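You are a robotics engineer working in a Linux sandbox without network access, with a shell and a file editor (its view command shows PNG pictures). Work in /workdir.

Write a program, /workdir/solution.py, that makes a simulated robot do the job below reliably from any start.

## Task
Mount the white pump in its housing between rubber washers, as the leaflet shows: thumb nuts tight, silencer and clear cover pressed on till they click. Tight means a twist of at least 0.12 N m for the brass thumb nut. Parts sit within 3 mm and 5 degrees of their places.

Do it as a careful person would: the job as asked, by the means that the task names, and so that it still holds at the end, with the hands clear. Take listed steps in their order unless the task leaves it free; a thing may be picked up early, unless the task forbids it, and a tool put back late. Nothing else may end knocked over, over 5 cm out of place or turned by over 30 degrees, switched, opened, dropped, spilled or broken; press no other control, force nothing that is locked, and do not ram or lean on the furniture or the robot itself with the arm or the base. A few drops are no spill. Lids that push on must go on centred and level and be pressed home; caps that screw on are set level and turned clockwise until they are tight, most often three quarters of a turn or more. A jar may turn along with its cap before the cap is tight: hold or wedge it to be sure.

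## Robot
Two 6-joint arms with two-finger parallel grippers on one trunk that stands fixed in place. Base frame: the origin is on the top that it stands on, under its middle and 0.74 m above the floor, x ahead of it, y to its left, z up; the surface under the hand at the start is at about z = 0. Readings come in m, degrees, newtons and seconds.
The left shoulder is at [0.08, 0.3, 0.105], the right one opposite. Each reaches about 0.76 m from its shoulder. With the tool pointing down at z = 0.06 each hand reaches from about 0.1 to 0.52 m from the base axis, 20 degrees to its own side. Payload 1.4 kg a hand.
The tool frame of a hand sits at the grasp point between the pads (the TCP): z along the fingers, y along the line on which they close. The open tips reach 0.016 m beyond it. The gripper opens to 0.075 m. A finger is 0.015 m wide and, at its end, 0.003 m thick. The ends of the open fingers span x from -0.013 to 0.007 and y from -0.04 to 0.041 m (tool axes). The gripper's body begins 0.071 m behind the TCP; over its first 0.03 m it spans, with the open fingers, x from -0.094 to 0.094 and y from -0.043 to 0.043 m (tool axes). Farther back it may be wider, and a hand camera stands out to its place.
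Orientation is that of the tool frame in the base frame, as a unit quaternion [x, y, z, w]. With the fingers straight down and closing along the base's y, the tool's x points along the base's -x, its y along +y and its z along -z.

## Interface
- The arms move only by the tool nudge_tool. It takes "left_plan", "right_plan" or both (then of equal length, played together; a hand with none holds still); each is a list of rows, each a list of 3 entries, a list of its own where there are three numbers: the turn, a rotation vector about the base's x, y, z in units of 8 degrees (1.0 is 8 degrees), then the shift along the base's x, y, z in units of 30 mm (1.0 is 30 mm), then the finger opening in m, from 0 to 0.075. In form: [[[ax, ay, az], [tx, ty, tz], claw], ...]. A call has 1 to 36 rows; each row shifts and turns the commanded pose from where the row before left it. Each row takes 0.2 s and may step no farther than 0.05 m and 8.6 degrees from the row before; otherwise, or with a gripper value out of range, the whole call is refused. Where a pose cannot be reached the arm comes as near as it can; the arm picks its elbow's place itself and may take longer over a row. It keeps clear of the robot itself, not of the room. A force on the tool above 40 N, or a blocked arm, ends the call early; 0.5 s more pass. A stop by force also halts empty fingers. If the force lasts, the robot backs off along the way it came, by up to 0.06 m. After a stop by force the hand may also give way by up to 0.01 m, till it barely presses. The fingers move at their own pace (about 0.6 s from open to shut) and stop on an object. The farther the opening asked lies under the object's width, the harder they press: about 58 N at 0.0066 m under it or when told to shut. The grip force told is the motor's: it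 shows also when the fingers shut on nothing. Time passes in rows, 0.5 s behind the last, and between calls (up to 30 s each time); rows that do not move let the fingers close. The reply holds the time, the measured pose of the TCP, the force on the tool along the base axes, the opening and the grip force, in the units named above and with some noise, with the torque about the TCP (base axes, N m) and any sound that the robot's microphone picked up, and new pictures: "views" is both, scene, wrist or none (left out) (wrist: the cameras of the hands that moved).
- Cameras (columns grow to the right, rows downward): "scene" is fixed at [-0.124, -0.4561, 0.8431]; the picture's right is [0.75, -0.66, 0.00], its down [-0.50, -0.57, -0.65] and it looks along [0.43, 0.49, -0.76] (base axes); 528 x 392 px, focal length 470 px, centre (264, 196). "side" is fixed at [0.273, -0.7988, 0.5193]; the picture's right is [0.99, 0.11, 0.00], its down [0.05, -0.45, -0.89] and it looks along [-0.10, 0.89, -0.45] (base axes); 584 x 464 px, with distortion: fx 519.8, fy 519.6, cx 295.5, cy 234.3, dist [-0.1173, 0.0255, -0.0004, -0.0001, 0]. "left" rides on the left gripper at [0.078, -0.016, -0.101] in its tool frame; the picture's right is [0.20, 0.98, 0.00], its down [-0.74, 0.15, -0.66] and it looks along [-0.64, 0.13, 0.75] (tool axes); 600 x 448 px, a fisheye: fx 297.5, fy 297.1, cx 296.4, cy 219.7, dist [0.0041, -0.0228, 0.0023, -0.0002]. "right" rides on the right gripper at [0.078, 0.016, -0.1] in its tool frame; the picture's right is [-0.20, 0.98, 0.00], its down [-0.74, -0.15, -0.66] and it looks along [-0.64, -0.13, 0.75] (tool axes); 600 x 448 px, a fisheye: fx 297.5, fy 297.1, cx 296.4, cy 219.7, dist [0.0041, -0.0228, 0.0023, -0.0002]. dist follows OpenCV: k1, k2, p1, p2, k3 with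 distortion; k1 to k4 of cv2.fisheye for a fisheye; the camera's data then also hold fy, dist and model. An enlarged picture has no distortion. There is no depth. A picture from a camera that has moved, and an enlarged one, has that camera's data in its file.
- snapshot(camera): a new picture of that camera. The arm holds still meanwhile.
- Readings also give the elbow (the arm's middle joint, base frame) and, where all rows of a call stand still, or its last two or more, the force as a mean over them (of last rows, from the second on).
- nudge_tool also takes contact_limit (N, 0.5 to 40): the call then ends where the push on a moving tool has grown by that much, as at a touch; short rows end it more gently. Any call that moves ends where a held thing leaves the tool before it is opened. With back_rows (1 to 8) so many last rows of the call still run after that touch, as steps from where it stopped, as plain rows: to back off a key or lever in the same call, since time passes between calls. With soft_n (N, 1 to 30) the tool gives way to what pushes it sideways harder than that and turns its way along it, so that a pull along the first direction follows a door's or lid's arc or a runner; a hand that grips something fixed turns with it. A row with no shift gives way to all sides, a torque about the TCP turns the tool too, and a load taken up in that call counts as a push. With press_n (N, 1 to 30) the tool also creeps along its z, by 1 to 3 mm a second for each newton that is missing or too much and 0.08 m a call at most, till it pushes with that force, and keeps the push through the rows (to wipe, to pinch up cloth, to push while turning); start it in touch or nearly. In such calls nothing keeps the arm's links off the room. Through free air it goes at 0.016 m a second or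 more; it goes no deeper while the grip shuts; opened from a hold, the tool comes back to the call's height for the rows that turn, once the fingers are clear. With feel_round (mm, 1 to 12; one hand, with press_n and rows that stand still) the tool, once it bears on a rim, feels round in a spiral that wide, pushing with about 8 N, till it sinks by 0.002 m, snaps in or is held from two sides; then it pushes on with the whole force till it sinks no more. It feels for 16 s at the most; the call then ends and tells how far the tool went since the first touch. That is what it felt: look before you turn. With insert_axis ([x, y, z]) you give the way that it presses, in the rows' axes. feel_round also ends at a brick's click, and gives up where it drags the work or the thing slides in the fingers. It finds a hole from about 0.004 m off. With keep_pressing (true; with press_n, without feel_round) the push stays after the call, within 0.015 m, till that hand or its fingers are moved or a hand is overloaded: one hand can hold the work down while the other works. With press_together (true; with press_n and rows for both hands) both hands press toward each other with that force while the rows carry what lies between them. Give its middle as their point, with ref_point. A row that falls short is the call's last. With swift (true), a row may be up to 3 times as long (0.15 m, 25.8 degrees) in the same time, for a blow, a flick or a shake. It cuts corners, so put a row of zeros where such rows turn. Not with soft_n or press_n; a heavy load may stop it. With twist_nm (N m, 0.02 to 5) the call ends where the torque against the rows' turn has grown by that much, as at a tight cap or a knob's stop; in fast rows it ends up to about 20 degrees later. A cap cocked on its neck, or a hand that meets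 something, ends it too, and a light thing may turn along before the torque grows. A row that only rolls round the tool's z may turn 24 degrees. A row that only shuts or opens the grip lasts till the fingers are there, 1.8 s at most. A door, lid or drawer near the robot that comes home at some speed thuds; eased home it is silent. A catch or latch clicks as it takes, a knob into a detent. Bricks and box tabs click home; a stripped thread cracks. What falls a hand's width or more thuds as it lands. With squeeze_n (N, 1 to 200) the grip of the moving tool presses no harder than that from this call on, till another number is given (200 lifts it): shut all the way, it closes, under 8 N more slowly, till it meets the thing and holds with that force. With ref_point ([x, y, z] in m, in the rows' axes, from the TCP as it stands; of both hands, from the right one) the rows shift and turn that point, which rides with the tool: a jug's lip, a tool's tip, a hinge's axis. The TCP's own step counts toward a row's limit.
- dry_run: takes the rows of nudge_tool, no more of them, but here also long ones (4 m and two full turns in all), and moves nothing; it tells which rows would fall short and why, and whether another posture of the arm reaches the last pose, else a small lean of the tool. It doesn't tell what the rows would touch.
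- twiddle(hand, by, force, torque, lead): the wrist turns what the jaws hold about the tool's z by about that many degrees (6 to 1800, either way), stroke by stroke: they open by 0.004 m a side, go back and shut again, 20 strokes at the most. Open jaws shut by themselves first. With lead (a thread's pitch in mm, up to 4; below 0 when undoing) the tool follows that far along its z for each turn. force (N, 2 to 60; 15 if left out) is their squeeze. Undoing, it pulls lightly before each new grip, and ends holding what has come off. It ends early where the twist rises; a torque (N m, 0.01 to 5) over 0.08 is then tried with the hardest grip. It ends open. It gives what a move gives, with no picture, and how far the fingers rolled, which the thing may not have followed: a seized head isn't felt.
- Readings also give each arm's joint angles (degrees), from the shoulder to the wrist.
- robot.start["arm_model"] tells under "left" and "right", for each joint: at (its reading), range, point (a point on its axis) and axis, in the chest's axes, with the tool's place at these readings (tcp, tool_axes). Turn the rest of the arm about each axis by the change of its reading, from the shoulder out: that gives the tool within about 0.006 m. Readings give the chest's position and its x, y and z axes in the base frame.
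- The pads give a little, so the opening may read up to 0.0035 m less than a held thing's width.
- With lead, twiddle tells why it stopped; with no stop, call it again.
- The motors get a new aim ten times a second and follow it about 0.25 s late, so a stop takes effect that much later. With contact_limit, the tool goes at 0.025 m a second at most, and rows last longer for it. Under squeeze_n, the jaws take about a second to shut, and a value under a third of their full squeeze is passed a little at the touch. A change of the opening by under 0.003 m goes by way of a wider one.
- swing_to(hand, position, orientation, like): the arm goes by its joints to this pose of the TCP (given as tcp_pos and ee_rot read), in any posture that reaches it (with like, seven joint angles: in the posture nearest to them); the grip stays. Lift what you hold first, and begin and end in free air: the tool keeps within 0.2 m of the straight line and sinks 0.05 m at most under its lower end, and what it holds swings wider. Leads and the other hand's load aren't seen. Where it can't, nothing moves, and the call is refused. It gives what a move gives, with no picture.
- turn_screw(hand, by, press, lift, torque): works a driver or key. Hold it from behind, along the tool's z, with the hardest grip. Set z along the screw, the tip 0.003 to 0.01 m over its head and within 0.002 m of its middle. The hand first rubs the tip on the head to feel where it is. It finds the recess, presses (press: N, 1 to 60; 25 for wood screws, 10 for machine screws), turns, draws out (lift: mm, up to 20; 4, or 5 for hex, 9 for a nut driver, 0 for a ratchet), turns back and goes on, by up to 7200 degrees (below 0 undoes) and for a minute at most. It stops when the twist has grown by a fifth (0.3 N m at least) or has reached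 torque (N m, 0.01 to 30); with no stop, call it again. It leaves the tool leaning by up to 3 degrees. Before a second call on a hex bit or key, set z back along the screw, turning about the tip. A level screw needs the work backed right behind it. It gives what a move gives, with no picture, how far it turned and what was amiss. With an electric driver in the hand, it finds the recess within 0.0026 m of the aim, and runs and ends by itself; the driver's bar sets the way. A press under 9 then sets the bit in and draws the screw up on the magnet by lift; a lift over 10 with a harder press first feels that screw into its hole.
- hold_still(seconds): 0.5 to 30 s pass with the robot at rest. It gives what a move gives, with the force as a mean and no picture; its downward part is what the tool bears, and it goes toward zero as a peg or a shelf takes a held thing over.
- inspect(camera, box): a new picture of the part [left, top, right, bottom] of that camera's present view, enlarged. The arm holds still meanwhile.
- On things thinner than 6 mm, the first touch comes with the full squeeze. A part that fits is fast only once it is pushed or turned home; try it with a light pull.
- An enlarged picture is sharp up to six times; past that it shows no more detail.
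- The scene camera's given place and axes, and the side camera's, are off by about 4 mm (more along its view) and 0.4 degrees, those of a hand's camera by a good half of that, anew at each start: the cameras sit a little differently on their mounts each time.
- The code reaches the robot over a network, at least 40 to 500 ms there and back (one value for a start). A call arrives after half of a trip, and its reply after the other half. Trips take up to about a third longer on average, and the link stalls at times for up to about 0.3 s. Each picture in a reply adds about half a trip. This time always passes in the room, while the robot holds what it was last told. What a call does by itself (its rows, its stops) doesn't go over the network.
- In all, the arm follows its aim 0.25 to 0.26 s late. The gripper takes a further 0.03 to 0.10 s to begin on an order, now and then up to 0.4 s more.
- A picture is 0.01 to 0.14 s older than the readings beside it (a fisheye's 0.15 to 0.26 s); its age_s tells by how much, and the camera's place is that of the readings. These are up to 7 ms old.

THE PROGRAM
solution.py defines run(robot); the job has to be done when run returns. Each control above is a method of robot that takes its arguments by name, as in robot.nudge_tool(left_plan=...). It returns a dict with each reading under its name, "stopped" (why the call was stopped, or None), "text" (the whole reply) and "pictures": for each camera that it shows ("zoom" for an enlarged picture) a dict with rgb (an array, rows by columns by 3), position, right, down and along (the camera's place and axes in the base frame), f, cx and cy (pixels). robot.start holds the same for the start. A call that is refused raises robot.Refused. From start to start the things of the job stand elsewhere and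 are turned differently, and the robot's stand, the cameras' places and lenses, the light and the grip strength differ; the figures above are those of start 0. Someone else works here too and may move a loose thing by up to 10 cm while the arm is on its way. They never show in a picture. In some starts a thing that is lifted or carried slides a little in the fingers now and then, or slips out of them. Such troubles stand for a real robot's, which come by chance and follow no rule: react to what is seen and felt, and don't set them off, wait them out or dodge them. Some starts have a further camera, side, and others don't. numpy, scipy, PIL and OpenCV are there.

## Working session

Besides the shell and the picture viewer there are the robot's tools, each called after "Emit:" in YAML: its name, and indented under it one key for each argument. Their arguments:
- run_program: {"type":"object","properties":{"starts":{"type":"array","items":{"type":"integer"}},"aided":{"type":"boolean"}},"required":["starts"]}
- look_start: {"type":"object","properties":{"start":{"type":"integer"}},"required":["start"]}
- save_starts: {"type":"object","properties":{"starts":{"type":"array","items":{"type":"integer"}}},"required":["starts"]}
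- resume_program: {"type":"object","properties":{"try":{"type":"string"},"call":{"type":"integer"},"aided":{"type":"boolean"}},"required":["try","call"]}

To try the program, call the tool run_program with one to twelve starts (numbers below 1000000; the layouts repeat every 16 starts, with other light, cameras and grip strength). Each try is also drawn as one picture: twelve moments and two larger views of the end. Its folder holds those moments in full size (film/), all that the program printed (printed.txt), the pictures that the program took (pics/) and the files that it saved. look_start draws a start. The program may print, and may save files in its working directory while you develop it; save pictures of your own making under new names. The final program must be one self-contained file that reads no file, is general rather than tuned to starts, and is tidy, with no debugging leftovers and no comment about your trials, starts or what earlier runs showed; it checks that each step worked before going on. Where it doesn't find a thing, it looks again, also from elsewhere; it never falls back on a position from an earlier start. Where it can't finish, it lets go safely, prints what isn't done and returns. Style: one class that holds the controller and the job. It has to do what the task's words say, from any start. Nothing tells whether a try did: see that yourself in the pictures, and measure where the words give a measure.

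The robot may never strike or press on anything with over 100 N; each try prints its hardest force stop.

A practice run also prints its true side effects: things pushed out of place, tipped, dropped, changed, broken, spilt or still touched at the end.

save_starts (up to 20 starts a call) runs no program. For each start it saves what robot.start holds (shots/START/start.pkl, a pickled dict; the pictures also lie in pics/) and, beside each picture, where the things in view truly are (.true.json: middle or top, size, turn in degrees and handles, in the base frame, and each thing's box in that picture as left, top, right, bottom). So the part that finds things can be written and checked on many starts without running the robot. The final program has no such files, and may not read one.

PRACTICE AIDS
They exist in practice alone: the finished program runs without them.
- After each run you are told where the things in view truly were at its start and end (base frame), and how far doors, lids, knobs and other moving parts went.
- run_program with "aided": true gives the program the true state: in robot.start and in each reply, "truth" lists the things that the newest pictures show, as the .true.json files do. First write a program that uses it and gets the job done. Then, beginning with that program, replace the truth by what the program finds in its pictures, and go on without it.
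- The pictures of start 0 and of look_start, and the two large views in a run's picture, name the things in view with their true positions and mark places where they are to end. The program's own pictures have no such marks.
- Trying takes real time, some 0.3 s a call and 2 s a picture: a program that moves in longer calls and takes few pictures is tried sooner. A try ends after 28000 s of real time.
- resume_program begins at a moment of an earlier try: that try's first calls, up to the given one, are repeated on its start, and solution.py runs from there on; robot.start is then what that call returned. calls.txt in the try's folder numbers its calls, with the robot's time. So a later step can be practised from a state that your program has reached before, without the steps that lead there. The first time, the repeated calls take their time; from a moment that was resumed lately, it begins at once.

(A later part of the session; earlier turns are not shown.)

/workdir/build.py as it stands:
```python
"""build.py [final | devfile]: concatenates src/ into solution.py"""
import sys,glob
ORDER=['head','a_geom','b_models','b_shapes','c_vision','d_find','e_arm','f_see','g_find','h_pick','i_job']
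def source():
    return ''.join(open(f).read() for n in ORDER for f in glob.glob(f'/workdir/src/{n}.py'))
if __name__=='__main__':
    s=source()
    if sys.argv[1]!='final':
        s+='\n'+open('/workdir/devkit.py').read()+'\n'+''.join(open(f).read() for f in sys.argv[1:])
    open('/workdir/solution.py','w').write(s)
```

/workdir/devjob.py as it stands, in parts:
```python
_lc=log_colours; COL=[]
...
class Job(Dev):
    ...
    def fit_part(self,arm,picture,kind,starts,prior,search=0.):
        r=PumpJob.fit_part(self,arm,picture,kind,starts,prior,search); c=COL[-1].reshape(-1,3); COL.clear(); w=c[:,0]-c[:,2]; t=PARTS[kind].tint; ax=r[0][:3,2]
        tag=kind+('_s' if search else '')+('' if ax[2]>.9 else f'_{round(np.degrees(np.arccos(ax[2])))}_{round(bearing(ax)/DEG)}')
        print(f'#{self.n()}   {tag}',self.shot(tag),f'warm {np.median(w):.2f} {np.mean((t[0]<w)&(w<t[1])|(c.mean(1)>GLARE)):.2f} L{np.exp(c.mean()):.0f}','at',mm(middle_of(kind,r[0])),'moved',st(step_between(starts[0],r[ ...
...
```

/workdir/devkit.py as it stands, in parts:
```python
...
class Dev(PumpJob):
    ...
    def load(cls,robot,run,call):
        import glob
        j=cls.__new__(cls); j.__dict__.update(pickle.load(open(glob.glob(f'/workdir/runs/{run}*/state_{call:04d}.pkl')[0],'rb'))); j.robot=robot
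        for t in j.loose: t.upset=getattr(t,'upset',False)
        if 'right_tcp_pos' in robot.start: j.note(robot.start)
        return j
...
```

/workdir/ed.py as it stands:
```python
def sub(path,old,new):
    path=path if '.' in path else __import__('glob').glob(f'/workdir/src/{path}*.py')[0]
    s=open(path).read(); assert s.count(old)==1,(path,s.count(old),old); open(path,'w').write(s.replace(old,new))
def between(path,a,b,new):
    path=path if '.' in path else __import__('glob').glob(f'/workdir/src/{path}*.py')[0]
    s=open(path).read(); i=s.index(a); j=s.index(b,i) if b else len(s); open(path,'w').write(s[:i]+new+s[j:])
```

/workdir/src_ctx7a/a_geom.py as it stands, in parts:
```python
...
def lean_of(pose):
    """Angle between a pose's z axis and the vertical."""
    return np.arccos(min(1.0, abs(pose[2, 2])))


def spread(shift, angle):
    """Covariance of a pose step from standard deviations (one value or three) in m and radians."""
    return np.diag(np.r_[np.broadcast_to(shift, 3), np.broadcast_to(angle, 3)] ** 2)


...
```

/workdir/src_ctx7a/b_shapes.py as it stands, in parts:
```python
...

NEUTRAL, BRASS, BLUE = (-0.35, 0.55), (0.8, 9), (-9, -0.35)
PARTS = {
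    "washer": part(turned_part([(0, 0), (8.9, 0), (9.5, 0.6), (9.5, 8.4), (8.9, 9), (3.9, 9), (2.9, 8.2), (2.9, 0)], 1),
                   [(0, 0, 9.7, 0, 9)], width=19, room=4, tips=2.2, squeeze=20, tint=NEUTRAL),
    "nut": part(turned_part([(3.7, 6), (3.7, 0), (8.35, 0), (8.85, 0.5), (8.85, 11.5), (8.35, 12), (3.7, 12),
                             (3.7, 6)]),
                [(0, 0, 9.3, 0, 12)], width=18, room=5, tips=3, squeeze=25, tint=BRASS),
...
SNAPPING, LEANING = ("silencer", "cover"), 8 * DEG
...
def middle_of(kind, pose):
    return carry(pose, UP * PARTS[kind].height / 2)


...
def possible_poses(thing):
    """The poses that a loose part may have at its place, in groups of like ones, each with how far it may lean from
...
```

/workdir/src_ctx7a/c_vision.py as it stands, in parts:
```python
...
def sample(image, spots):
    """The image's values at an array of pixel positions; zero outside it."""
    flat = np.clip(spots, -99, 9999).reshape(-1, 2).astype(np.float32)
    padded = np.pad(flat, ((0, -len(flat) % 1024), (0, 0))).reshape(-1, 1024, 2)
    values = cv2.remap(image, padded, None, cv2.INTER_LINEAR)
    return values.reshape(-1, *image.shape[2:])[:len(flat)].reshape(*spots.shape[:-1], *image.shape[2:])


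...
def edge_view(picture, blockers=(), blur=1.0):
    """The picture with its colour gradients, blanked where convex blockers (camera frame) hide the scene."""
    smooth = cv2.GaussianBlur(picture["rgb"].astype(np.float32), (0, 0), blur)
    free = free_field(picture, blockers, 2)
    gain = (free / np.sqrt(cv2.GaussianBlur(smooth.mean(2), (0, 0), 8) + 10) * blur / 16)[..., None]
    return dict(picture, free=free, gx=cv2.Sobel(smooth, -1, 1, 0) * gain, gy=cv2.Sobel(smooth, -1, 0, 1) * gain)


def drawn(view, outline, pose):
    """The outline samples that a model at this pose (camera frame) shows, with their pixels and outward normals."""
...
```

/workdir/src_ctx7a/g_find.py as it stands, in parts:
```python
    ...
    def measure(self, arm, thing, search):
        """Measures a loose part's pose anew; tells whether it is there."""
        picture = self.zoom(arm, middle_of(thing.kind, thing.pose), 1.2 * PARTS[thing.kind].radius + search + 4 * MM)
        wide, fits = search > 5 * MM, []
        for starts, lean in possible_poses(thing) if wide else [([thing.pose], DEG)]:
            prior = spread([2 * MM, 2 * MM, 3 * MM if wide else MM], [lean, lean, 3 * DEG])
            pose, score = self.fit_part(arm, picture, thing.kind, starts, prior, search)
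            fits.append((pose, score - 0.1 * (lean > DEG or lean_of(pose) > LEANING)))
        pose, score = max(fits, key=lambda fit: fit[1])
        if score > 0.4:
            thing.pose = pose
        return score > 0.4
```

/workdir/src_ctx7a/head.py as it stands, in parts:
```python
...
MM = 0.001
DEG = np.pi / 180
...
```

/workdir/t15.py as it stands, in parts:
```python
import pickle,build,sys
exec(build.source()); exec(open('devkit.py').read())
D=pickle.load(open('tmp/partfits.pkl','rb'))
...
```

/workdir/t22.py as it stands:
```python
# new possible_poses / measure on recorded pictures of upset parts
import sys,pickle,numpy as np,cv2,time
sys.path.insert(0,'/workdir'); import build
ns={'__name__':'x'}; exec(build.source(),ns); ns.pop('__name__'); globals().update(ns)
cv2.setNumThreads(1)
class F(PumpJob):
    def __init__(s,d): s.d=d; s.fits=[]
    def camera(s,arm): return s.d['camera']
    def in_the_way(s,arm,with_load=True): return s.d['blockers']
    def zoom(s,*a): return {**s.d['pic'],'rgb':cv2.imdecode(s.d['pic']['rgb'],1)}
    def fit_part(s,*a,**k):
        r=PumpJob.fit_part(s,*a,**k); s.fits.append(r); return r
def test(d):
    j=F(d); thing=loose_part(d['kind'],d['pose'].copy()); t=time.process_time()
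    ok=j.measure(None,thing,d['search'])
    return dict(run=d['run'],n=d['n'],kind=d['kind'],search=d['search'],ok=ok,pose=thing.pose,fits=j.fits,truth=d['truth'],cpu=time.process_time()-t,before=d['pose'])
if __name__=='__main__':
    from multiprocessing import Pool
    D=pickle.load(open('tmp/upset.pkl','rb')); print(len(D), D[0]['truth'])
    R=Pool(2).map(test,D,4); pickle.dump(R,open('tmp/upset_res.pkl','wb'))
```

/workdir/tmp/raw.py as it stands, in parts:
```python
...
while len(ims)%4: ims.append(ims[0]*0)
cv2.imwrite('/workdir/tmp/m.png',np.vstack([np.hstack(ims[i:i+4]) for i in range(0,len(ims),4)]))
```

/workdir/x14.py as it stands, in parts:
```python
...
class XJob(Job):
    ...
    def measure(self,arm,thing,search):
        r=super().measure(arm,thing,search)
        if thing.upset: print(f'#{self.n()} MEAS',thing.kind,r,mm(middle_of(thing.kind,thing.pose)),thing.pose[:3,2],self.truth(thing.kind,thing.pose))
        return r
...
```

```bash
cd /workdir && cat > t23.py <<'EOF'
import sys,pickle,numpy as np
sys.path.insert(0,'/workdir'); import build
ns={'__name__':'x'}; exec(build.source(),ns); ns.pop('__name__'); globals().update(ns)
R=pickle.load(open('tmp/upset_res.pkl','rb'))
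for r in R:
    t=r['truth']; f=r['fits']; tip=lambda p: round(np.degrees(np.arccos(np.clip(p[2,2],-1,1))))
    up=f[0][1]; b=max(f[1:],key=lambda x:x[1]) if len(f)>1 else f[0]
    tt=t['tilt'] if t else None
    got=tip(r['pose']) if r['ok'] else None
    good=(got is None and tt is None) or (got is not None and tt is not None and min(abs(got-tt),abs(180-got-tt) if r['kind']!='silencer' else 99)<8)
    if not good or (tt is not None and 5<tt%90<85): print(r['run'][-11:],r['n'],r['kind'],r['search'],'truth',tt,t and t['centre'],'got',got,f"up {up:.2f} other {b[1]:.2f}@{tip(b[0])}",'' if good else 'BAD',f"{r['cpu']:.1f}s")
for k in ('washer','nut','silencer'):
    A=np.array([[r['fits'][0][1],max(x[1] for x in r['fits'][1:])] for r in R if r['kind']==k and r['truth'] and r['truth']['tilt']%180<3])
    print(k,len(A),np.percentile(A[:,0],[0,10,50]),np.percentile(A[:,1]-A[:,0],[50,90,100]))
EOF
python t23.py
```

```text
028_start49 93 nut 0.02 truth None None got 179 up 0.83 other 0.83@178 BAD 2.6s
028_start49 96 nut 0.012 truth None None got 1 up 0.74 other 0.74@2 BAD 1.5s
028_start49 98 nut 0.02 truth None None got 0 up 0.67 other 0.68@2 BAD 2.8s
028_start49 112 nut 0.02 truth None None got 1 up 0.67 other 0.69@1 BAD 2.5s
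028_start49 147 silencer 0.02 truth None None got 0 up 0.77 other 0.58@10 BAD 5.7s
028_start49 163 silencer 0.02 truth None None got 90 up 0.30 other 0.76@90 BAD 6.4s
028_start49 176 silencer 0.02 truth None None got 179 up 0.69 other 0.85@177 BAD 6.6s
028_start49 189 silencer 0.02 truth None None got 38 up 0.37 other 0.54@38 BAD 5.4s
028_start49 191 silencer 0.02 truth None None got 89 up 0.30 other 0.55@89 BAD 5.3s
028_start49 204 silencer 0.02 truth None None got 89 up 0.21 other 0.76@89 BAD 5.8s
028_start49 207 silencer 0.02 truth None None got 90 up 0.28 other 0.75@90 BAD 6.5s
028_start49 223 silencer 0.02 truth None None got 0 up 0.78 other 0.78@0 BAD 5.1s
028_start49 231 silencer 0.02 truth None None got 0 up 0.75 other 0.75@0 BAD 5.1s
028_start49 243 silencer 0.02 truth None None got 0 up 0.75 other 0.76@0 BAD 5.1s
028_start49 288 washer 0.02 truth None None got 90 up 0.19 other 0.71@90 BAD 2.6s
028_start49 304 washer 0.02 truth None None got 1 up 0.76 other 0.77@1 BAD 3.7s
028_start49 308 washer 0.02 truth None None got 0 up 0.75 other 0.75@1 BAD 3.5s
028_start49 322 washer 0.02 truth None None got 0 up 0.72 other 0.72@0 BAD 3.5s
029_start49 109 washer 0.012 truth 28 [0.208, 0.196, 0.013] got 29 up 0.28 other 0.73@29  2.0s
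029_start49 111 washer 0.012 truth None None got 90 up 0.18 other 0.56@90 BAD 1.1s
029_start49 228 washer 0.02 truth None None got 90 up 0.17 other 0.54@90 BAD 3.6s
029_start49 231 washer 0.02 truth None None got 90 up 0.11 other 0.53@90 BAD 3.5s
029_start49 262 washer 0.012 truth 28 [0.208, 0.198, 0.013] got 29 up 0.40 other 0.68@29  1.6s
029_start49 263 washer 0.012 truth None None got 90 up 0.19 other 0.57@90 BAD 0.9s
029_start49 419 washer 0.012 truth 28 [0.208, 0.198, 0.013] got 29 up 0.33 other 0.69@29  2.2s
029_start49 420 washer 0.012 truth None None got 90 up 0.18 other 0.55@90 BAD 1.3s
029_start49 576 washer 0.012 truth 28 [0.208, 0.198, 0.013] got 29 up 0.34 other 0.69@29  2.2s
029_start49 580 washer 0.012 truth 28 [0.208, 0.198, 0.013] got 29 up 0.29 other 0.74@29  1.5s
029_start49 583 washer 0.02 truth 28 [0.208, 0.198, 0.013] got 29 up 0.49 other 0.67@29  2.8s
029_start49 587 washer 0.02 truth 28 [0.208, 0.198, 0.013] got 29 up 0.32 other 0.69@29  2.9s
029_start49 590 washer 0.012 truth 28 [0.208, 0.198, 0.013] got 29 up 0.24 other 0.71@29  1.6s
029_start49 592 washer 0.012 truth None None got 90 up 0.20 other 0.55@90 BAD 1.3s
029_start49 595 washer 0.02 truth None None got 90 up 0.12 other 0.52@90 BAD 3.6s
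029_start49 598 washer 0.02 truth None None got 90 up 0.12 other 0.53@90 BAD 3.6s
029_start50 222 washer 0.012 truth 22 [0.402, 0.055, 0.008] got 23 up 0.33 other 0.69@23  1.6s
029_start50 224 washer 0.02 truth 22 [0.402, 0.055, 0.008] got 23 up 0.37 other 0.67@23  3.7s
029_start50 227 washer 0.012 truth 22 [0.402, 0.055, 0.008] got 22 up 0.26 other 0.68@22  2.2s
029_start50 230 washer 0.012 truth 22 [0.402, 0.055, 0.008] got 23 up 0.30 other 0.69@23  2.2s
029_start50 232 washer 0.02 truth 22 [0.402, 0.055, 0.008] got 23 up 0.34 other 0.64@23  3.5s
029_start50 235 washer 0.012 truth 22 [0.402, 0.055, 0.008] got 22 up 0.26 other 0.67@22  1.6s
029_start50 238 washer 0.012 truth 22 [0.402, 0.055, 0.008] got 23 up 0.30 other 0.68@23  1.8s
029_start50 240 washer 0.02 truth 22 [0.402, 0.055, 0.008] got 22 up 0.33 other 0.65@22  3.2s
029_start50 243 washer 0.012 truth 22 [0.402, 0.055, 0.008] got 22 up 0.25 other 0.67@22  1.6s
029_start50 246 washer 0.012 truth 22 [0.402, 0.055, 0.008] got 23 up 0.30 other 0.68@23  1.5s
029_start50 248 washer 0.02 truth 22 [0.402, 0.055, 0.008] got 23 up 0.35 other 0.65@23  3.1s
029_start50 252 washer 0.012 truth 22 [0.402, 0.055, 0.008] got 22 up 0.25 other 0.68@22  2.0s
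029_start50 255 washer 0.012 truth 22 [0.402, 0.055, 0.008] got 23 up 0.29 other 0.69@23  1.6s
029_start50 257 washer 0.02 truth 22 [0.402, 0.055, 0.008] got 23 up 0.35 other 0.66@23  3.5s
029_start50 260 washer 0.012 truth 22 [0.402, 0.055, 0.008] got 22 up 0.26 other 0.67@22  1.7s
029_start50 263 washer 0.012 truth 22 [0.402, 0.055, 0.008] got 23 up 0.28 other 0.68@23  1.5s
029_start50 265 washer 0.02 truth 22 [0.402, 0.055, 0.008] got 23 up 0.34 other 0.65@23  2.7s
029_start50 268 washer 0.012 truth 22 [0.402, 0.055, 0.008] got 22 up 0.24 other 0.67@22  1.9s
029_start50 271 washer 0.012 truth 22 [0.402, 0.055, 0.008] got 23 up 0.28 other 0.69@23  1.8s
029_start50 273 washer 0.02 truth 22 [0.402, 0.055, 0.008] got 23 up 0.36 other 0.64@23  2.6s
029_start50 276 washer 0.012 truth 22 [0.402, 0.055, 0.008] got 22 up 0.25 other 0.67@22  1.6s
029_start50 279 washer 0.012 truth 22 [0.402, 0.055, 0.008] got 23 up 0.30 other 0.69@23  1.5s
029_start50 281 washer 0.02 truth 22 [0.402, 0.055, 0.008] got 22 up 0.33 other 0.65@22  2.6s
029_start50 284 washer 0.012 truth 22 [0.402, 0.055, 0.008] got 22 up 0.25 other 0.67@22  1.5s
029_start50 287 washer 0.012 truth 22 [0.402, 0.055, 0.008] got 23 up 0.29 other 0.69@23  1.5s
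029_start50 289 washer 0.02 truth 22 [0.402, 0.055, 0.008] got 23 up 0.35 other 0.65@23  2.7s
029_start52 80 washer 0.012 truth 28 [0.245, 0.105, 0.013] got 28 up 0.00 other 0.73@28  1.5s
029_start52 220 washer 0.02 truth 28 [0.245, 0.106, 0.013] got 29 up 0.46 other 0.76@29  2.7s
029_start52 223 washer 0.02 truth 28 [0.245, 0.106, 0.013] got 28 up 0.17 other 0.75@28  2.6s
029_start52 226 washer 0.012 truth 28 [0.245, 0.106, 0.013] got 28 up 0.21 other 0.75@28  1.6s
029_start52 229 washer 0.02 truth 28 [0.245, 0.106, 0.013] got 28 up 0.41 other 0.78@28  3.2s
029_start52 232 washer 0.02 truth 28 [0.245, 0.106, 0.013] got 28 up 0.24 other 0.73@28  2.8s
029_start52 235 washer 0.012 truth 28 [0.245, 0.106, 0.013] got 28 up 0.22 other 0.74@28  1.9s
029_start52 238 washer 0.02 truth 28 [0.245, 0.106, 0.013] got 29 up 0.35 other 0.78@29  2.9s
029_start52 241 washer 0.012 truth 28 [0.245, 0.106, 0.013] got 28 up 0.25 other 0.76@28  1.6s
029_start52 243 washer 0.02 truth 28 [0.245, 0.106, 0.013] got 29 up 0.44 other 0.75@29  3.0s
029_start52 246 washer 0.02 truth 28 [0.245, 0.106, 0.013] got 29 up 0.31 other 0.73@29  2.8s
029_start52 249 washer 0.02 truth 28 [0.245, 0.106, 0.013] got 29 up 0.43 other 0.73@29  2.7s
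029_start52 252 washer 0.02 truth 28 [0.245, 0.106, 0.013] got 28 up 0.26 other 0.75@28  2.7s
029_start52 255 washer 0.012 truth 28 [0.245, 0.106, 0.013] got 28 up 0.20 other 0.74@28  1.6s
029_start52 258 washer 0.02 truth 28 [0.245, 0.106, 0.013] got 29 up 0.40 other 0.78@29  2.6s
029_start54 67 washer 0.012 truth 17 [0.217, 0.111, 0.012] got 17 up 0.29 other 0.72@17  1.5s
029_start54 188 washer 0.012 truth 90 [0.188, 0.194, 0.014] got None up 0.00 other 0.00@22 BAD 1.2s
029_start54 193 washer 0.012 truth 90 [0.188, 0.194, 0.014] got None up 0.00 other 0.00@28 BAD 1.3s
029_start58 104 washer 0.012 truth 22 [0.198, 0.105, 0.012] got 22 up 0.31 other 0.72@22  1.8s
029_start58 542 washer 0.012 truth 22 [0.197, 0.104, 0.012] got 22 up 0.28 other 0.74@22  2.0s
029_start58 544 washer 0.02 truth 22 [0.197, 0.104, 0.012] got 22 up 0.29 other 0.73@22  3.5s
029_start58 547 washer 0.012 truth 22 [0.197, 0.104, 0.012] got 22 up 0.33 other 0.70@22  2.0s
029_start58 550 washer 0.012 truth 22 [0.197, 0.104, 0.012] got 22 up 0.32 other 0.73@22  2.2s
029_start58 554 washer 0.012 truth 22 [0.197, 0.104, 0.012] got 22 up 0.38 other 0.76@22  1.9s
029_start58 555 washer 0.012 truth None None got 90 up 0.18 other 0.56@90 BAD 1.3s
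029_start58 735 washer 0.012 truth 22 [0.197, 0.104, 0.012] got 21 up 0.30 other 0.72@21  1.9s
029_start58 910 washer 0.012 truth 22 [0.197, 0.104, 0.012] got 22 up 0.32 other 0.72@22  2.2s
029_start58 913 washer 0.012 truth 22 [0.197, 0.104, 0.012] got 22 up 0.36 other 0.73@22  2.2s
029_start58 1068 washer 0.012 truth 22 [0.197, 0.104, 0.012] got 21 up 0.32 other 0.73@21  2.3s
029_start58 1075 washer 0.02 truth None None got 90 up 0.08 other 0.51@90 BAD 3.8s
029_start58 1113 washer 0.02 truth None None got 90 up 0.09 other 0.54@90 BAD 3.6s
029_start58 1116 washer 0.012 truth None None got 90 up 0.18 other 0.55@90 BAD 1.3s
washer 34 [0.67098027 0.71020476 0.75970623] [0.00542212 0.01682748 0.02211132]
nut 17 [0.65004717 0.66147388 0.69468883] [0.01533189 0.02392447 0.03860153]
silencer 13 [0.69442902 0.73809126 0.78944408] [0.00249711 0.00695589 0.12681009]
```

```bash
cd /workdir && cat > t24.py <<'EOF'
import sys,pickle,numpy as np,cv2
sys.path.insert(0,'/workdir'); import build
ns={'__name__':'x'}; exec(build.source()+open('devkit.py').read(),ns); ns.pop('__name__'); globals().update(ns)
D=pickle.load(open('tmp/upset.pkl','rb')); R=pickle.load(open('tmp/upset_res.pkl','rb')); ims=[]
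for a in sys.argv[1:]:
    run,n=a.split(':')
    for d,r in zip(D,R):
        if run in d['run'] and d['n']==int(n):
            pic={**d['pic'],'rgb':cv2.imdecode(d['pic']['rgb'],1)}; v=edge_view(pic,d['blockers'])
            b=max(r['fits'],key=lambda x:x[1]); sp=drawn(v,PARTS[d['kind']].outline,inv(d['camera'])@b[0])[1]
            im=(255*(pic['rgb'][:,:,::-1]/255.)**.7).astype(np.uint8).copy()
            for u,fr in zip(sp,sample(v['free'],sp)): cv2.circle(im,tuple(np.round(u).astype(int)),2,(0,0,255) if fr>.5 else (255,128,0),-1)
            im=cv2.resize(im,(400,400),interpolation=cv2.INTER_AREA); cv2.putText(im,f'{a} {b[1]:.2f} {np.round(middle_of(d["kind"],b[0])*1000)}',(3,13),0,.45,(0,255,0),1,cv2.LINE_AA); ims.append(im)
while len(ims)%4: ims.append(ims[0]*0)
cv2.imwrite('tmp/m.png',np.vstack([np.hstack(ims[i:i+4]) for i in range(0,len(ims),4)]))
EOF
python t24.py 029_start49:111 029_start49:228 029_start49:592 029_start49:598 029_start58:555 029_start58:1075 029_start58:1116 029_start54:188 029_start54:193 028_start49:189 028_start49:191 028_start49:288
```

```text
(no output)
```

View /workdir/tmp/m.png

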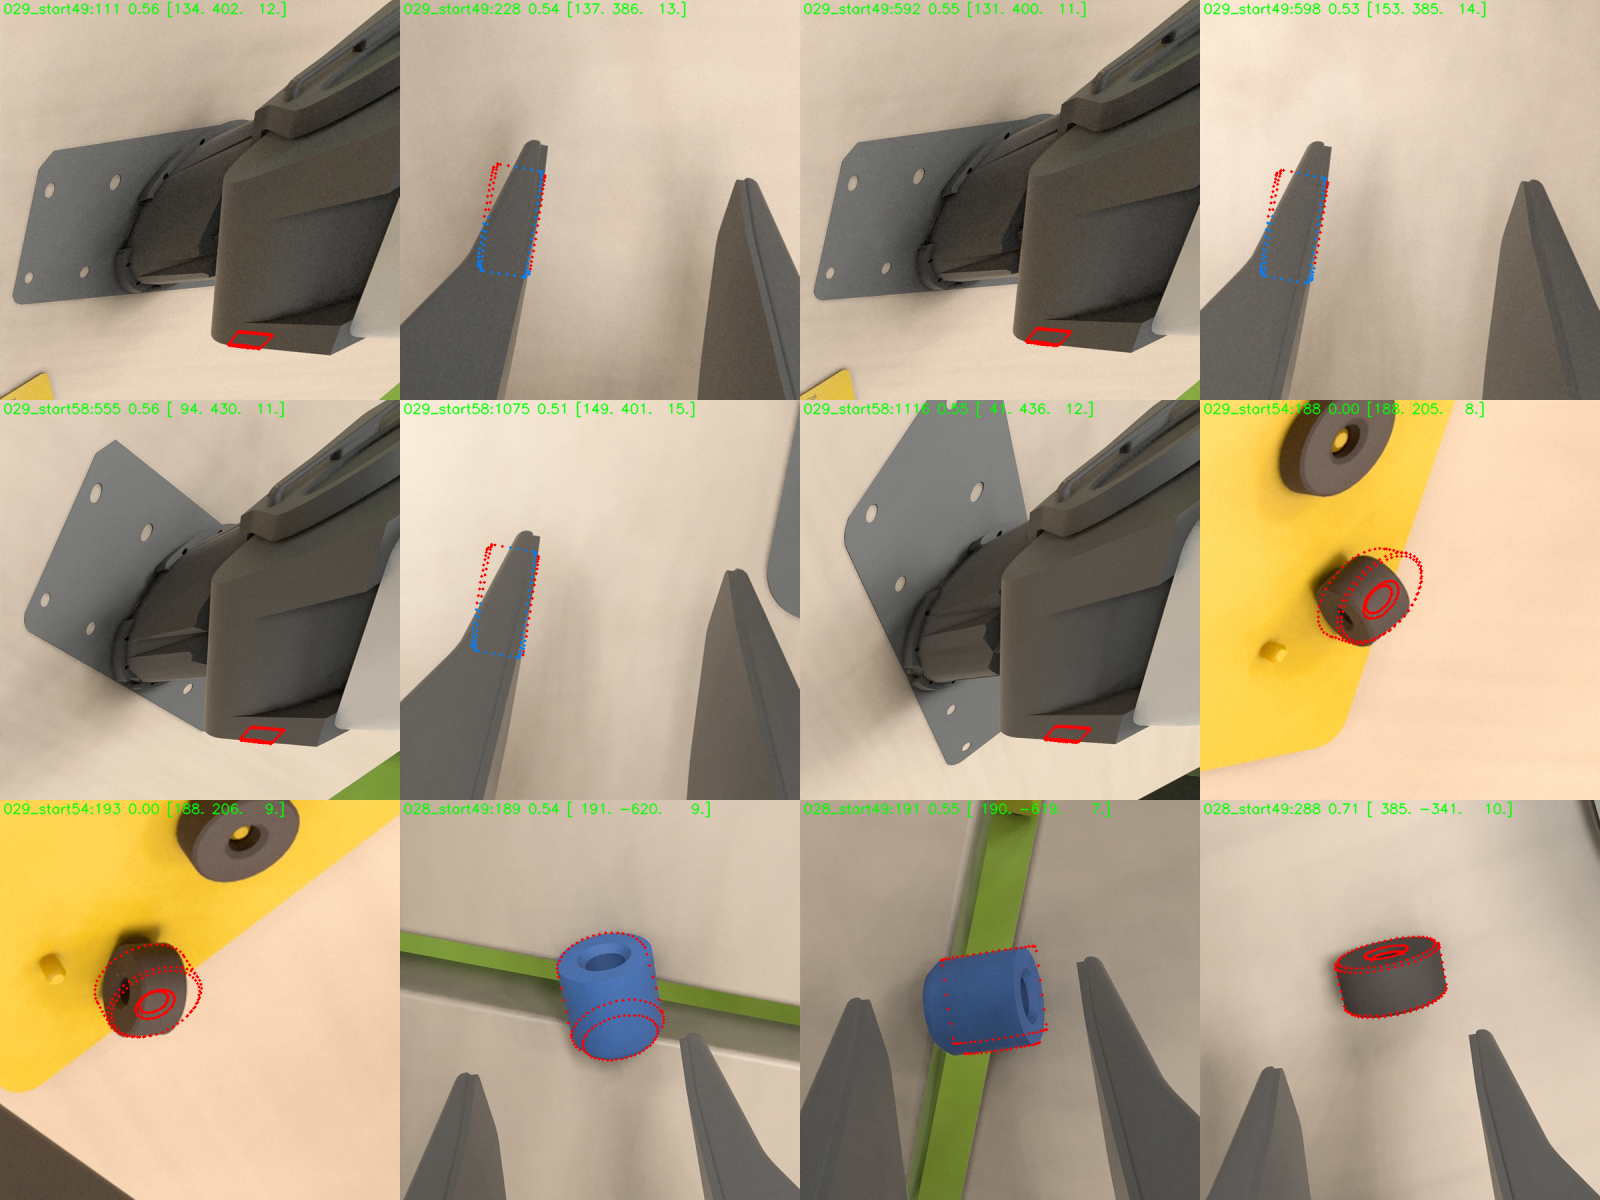

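```bash
cd /workdir && cat > t25.py <<'EOF'
import sys,pickle,numpy as np,cv2
import t22; from t22 import *
ns=t22.ns; _lc=ns['log_colours']; _bf=ns['best_fit']
def lc(*a):
    r=_lc(*a); w=r[:,0]-r[:,2]; print('   warm',np.percentile(w,[10,30,50,70,90]).round(2),'L',np.exp(np.percentile(r.mean(1),[10,50,90])).round()); return r
def bf(*a):
    r=_bf(*a); print(round(r[1],2),r[0][:3,2].round(2),(middle_of('washer',r[0])*1000).round(),end=''); return r
ns['log_colours']=lc; ns['best_fit']=bf
D=pickle.load(open('tmp/upset.pkl','rb'))
for a in sys.argv[1:]:
    run,n=a.split(':')
    for d in D:
        if run in d['run'] and d['n']==int(n): print(a); test(d); im=cv2.imdecode(d['pic']['rgb'],1); print(np.median(im.reshape(-1,3),0), np.percentile(im.reshape(-1,3),[20,80],axis=0))
EOF
python t25.py 029_start54:188 029_start54:193 029_start54:67
```

```text
029_start54:188
0.19 [-0.  0.  1.] [188. 205.   8.]   warm [0.36 0.45 0.56 0.82 1.12] L [ 36.  50. 117.]
0.19 [ 0.1  -0.37  0.92] [190. 197.  13.]   warm [0.37 0.46 0.8  1.4  2.01] L [38. 68. 99.]
0.23 [ 0.22 -0.04  0.97] [187. 202.  11.]   warm [0.37 0.45 0.51 0.75 1.15] L [ 37.  61. 200.]
0.19 [0.33 0.04 0.95] [191. 196.  15.]   warm [0.36 0.42 0.7  1.41 2.  ] L [ 40.  69. 104.]
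0.21 [-0.48  0.16  0.86] [190. 197.  13.]   warm [0.39 0.52 0.67 0.88 1.94] L [33. 46. 84.]
0.21 [-0.51  0.08  0.86] [190. 198.  13.]   warm [0.37 0.51 0.64 0.85 1.97] L [35. 47. 86.]
0.2 [-0.05 -0.51  0.86] [187. 202.  12.]   warm [0.38 0.46 0.62 0.76 1.47] L [ 27.  57. 198.]
0.64 [ 0.8  -0.61 -0.01] [189. 198.  15.]   warm [0.36 0.43 0.53 0.73 0.89] L [34. 47. 72.]
0.24 [ 0.9  -0.44  0.  ] [186. 194.  15.]   warm [0.38 0.46 0.63 0.89 1.6 ] L [26. 44. 68.]
0.22 [0.5  0.87 0.  ] [191. 199.  13.]   warm [0.36 0.38 0.67 1.27 1.98] L [ 39.  68. 108.]
[253. 202. 157.] [[247. 188.  43.]
 [255. 207. 163.]]
029_start54:193
0.2 [-0. -0.  1.] [188. 206.   9.]   warm [0.38 0.46 0.58 0.79 0.96] L [32. 44. 67.]
0.25 [ 0.17 -0.44  0.88] [190. 197.  15.]   warm [0.37 0.5  0.88 0.97 1.91] L [32. 43. 70.]
0.22 [ 0.23 -0.1   0.97] [187. 204.  12.]   warm [0.37 0.44 0.54 0.78 0.98] L [27. 47. 71.]
0.18 [0.13 0.39 0.91] [189. 194.  12.]   warm [0.52 0.82 1.03 1.7  2.35] L [24. 38. 76.]
0.19 [-0.09  0.43  0.9 ] [189. 194.  13.]   warm [0.53 0.78 0.95 1.52 2.39] L [22. 36. 75.]
0.21 [-0.56 -0.09  0.83] [190. 200.  13.]   warm [0.37 0.51 0.78 0.89 1.02] L [30. 38. 67.]
0.25 [ 0.16 -0.44  0.88] [190. 197.  16.]   warm [0.37 0.49 0.86 1.02 1.95] L [32. 44. 71.]
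0.67 [ 0.79 -0.61 -0.  ] [189. 198.  16.]   warm [0.37 0.5  0.68 0.84 0.92] L [34. 40. 70.]
0.67 [ 0.8  -0.59 -0.  ] [189. 197.  17.]   warm [0.38 0.49 0.68 0.85 0.94] L [33. 39. 70.]
0.25 [0.48 0.88 0.  ] [190. 200.  14.]   warm [0.35 0.4  0.68 0.94 1.66] L [31. 47. 71.]
[244. 193. 146.] [[232. 177.  34.]
 [253. 199. 156.]]
029_start54:67
0.29 [-0.    0.01  1.  ] [219. 116.  11.]   warm [0.36 0.37 0.39 0.42 0.9 ] L [27. 63. 67.]
0.32 [ 0.04 -0.54  0.84] [218. 113.  15.]   warm [0.36 0.38 0.39 0.7  1.01] L [27. 64. 67.]
0.33 [ 0.37 -0.47  0.8 ] [218. 113.  14.]   warm [0.35 0.37 0.39 0.71 0.98] L [27. 60. 68.]
0.71 [-0.18  0.24  0.96] [218. 113.  15.]   warm [0.36 0.38 0.39 0.43 0.92] L [27. 65. 67.]
0.72 [-0.18  0.24  0.95] [218. 113.  15.]   warm [0.36 0.38 0.39 0.43 0.86] L [27. 64. 67.]
0.7 [-0.18  0.23  0.96] [218. 113.  14.]   warm [0.36 0.37 0.39 0.42 1.03] L [26. 65. 67.]
0.7 [-0.18  0.23  0.96] [219. 114.  13.]   warm [0.36 0.38 0.39 0.46 0.9 ] L [25. 64. 67.]
0.22 [ 0.83 -0.56 -0.01] [222. 108.  13.]   warm [0.37 0.58 0.74 1.04 2.89] L [27. 50. 69.]
0.26 [ 0.96  0.29 -0.  ] [216. 111.  15.]   warm [0.35 0.38 0.4  0.75 1.08] L [25. 46. 67.]
0.5 [ 0.18  0.98 -0.02] [219. 114.  13.]   warm [0.35 0.37 0.39 0.42 0.85] L [27. 64. 67.]
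[242. 187.  62.] [[213. 153.  43.]
 [248. 198.  94.]]
```

```bash
cd /workdir && cat > tmp/e1.py <<'EOF'
from ed import *
sub('b_shapes','NEUTRAL, BRASS, BLUE = (-0.35, 0.55), (0.8, 9), (-9, -0.35)','NEUTRAL, RUBBER, BRASS, BLUE = (-0.35, 0.55), (-0.35, 0.8), (0.8, 9), (-9, -0.35)')
sub('b_shapes','tips=2.2, squeeze=20, tint=NEUTRAL','tips=2.2, squeeze=20, tint=RUBBER')
sub('h_','''        """Measures a loose part's pose anew; tells whether it is there."""''','''        """Measures a loose part's pose anew; tells whether it is there. A pose that is not upright must fit better."""''') if False else None
EOF
cat ed.py; grep -n "def measure" src/*.py
```

```text
def sub(path,old,new):
    path=path if '.' in path else __import__('glob').glob(f'/workdir/src/{path}*.py')[0]
    s=open(path).read(); assert s.count(old)==1,(path,s.count(old),old); open(path,'w').write(s.replace(old,new))
def between(path,a,b,new):
    path=path if '.' in path else __import__('glob').glob(f'/workdir/src/{path}*.py')[0]
    s=open(path).read(); i=s.index(a); j=s.index(b,i) if b else len(s); open(path,'w').write(s[:i]+new+s[j:])
src/g_find.py:62:    def measure(self, arm, thing, search):
```

```bash
cd /workdir && cat > tmp/e1.py <<'EOF'
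from ed import *
sub('b_shapes','NEUTRAL, BRASS, BLUE = (-0.35, 0.55), (0.8, 9), (-9, -0.35)','NEUTRAL, RUBBER, BRASS, BLUE = (-0.35, 0.55), (-0.35, 0.8), (0.8, 9), (-9, -0.35)')
sub('b_shapes','tips=2.2, squeeze=20, tint=NEUTRAL','tips=2.2, squeeze=20, tint=RUBBER')
between('g_','    def measure(',None,'''    def measure(self, arm, thing, search):
        """Measures a loose part's pose anew; tells whether it is there. A pose that is not upright must fit better."""
        picture = self.zoom(arm, middle_of(thing.kind, thing.pose), 1.2 * PARTS[thing.kind].radius + search + 4 * MM)
        wide, fits = search > 5 * MM, []
        for starts, lean in possible_poses(thing) if wide else [([thing.pose], DEG)]:
            prior = spread([2 * MM, 2 * MM, 3 * MM if wide else MM], [lean, lean, 3 * DEG])
            pose, score = self.fit_part(arm, picture, thing.kind, starts, prior, search)
            handicap = 0.1 * (wide and (lean > DEG or lean_of(pose) > LEANING))
            fits.append((score - handicap, score - 2 * handicap > 0.4, pose))
        _, found, pose = max(fits, key=lambda fit: fit[0])
        if found:
            thing.pose = pose
        return found
''')
EOF
PYTHONPATH=. python tmp/e1.py && python build.py devjob.py x14.py && python -c "import solution" && ls resume.txt; awk 'length>120' src/*.py
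```

```text
ls: cannot access 'resume.txt': No such file or directory
```

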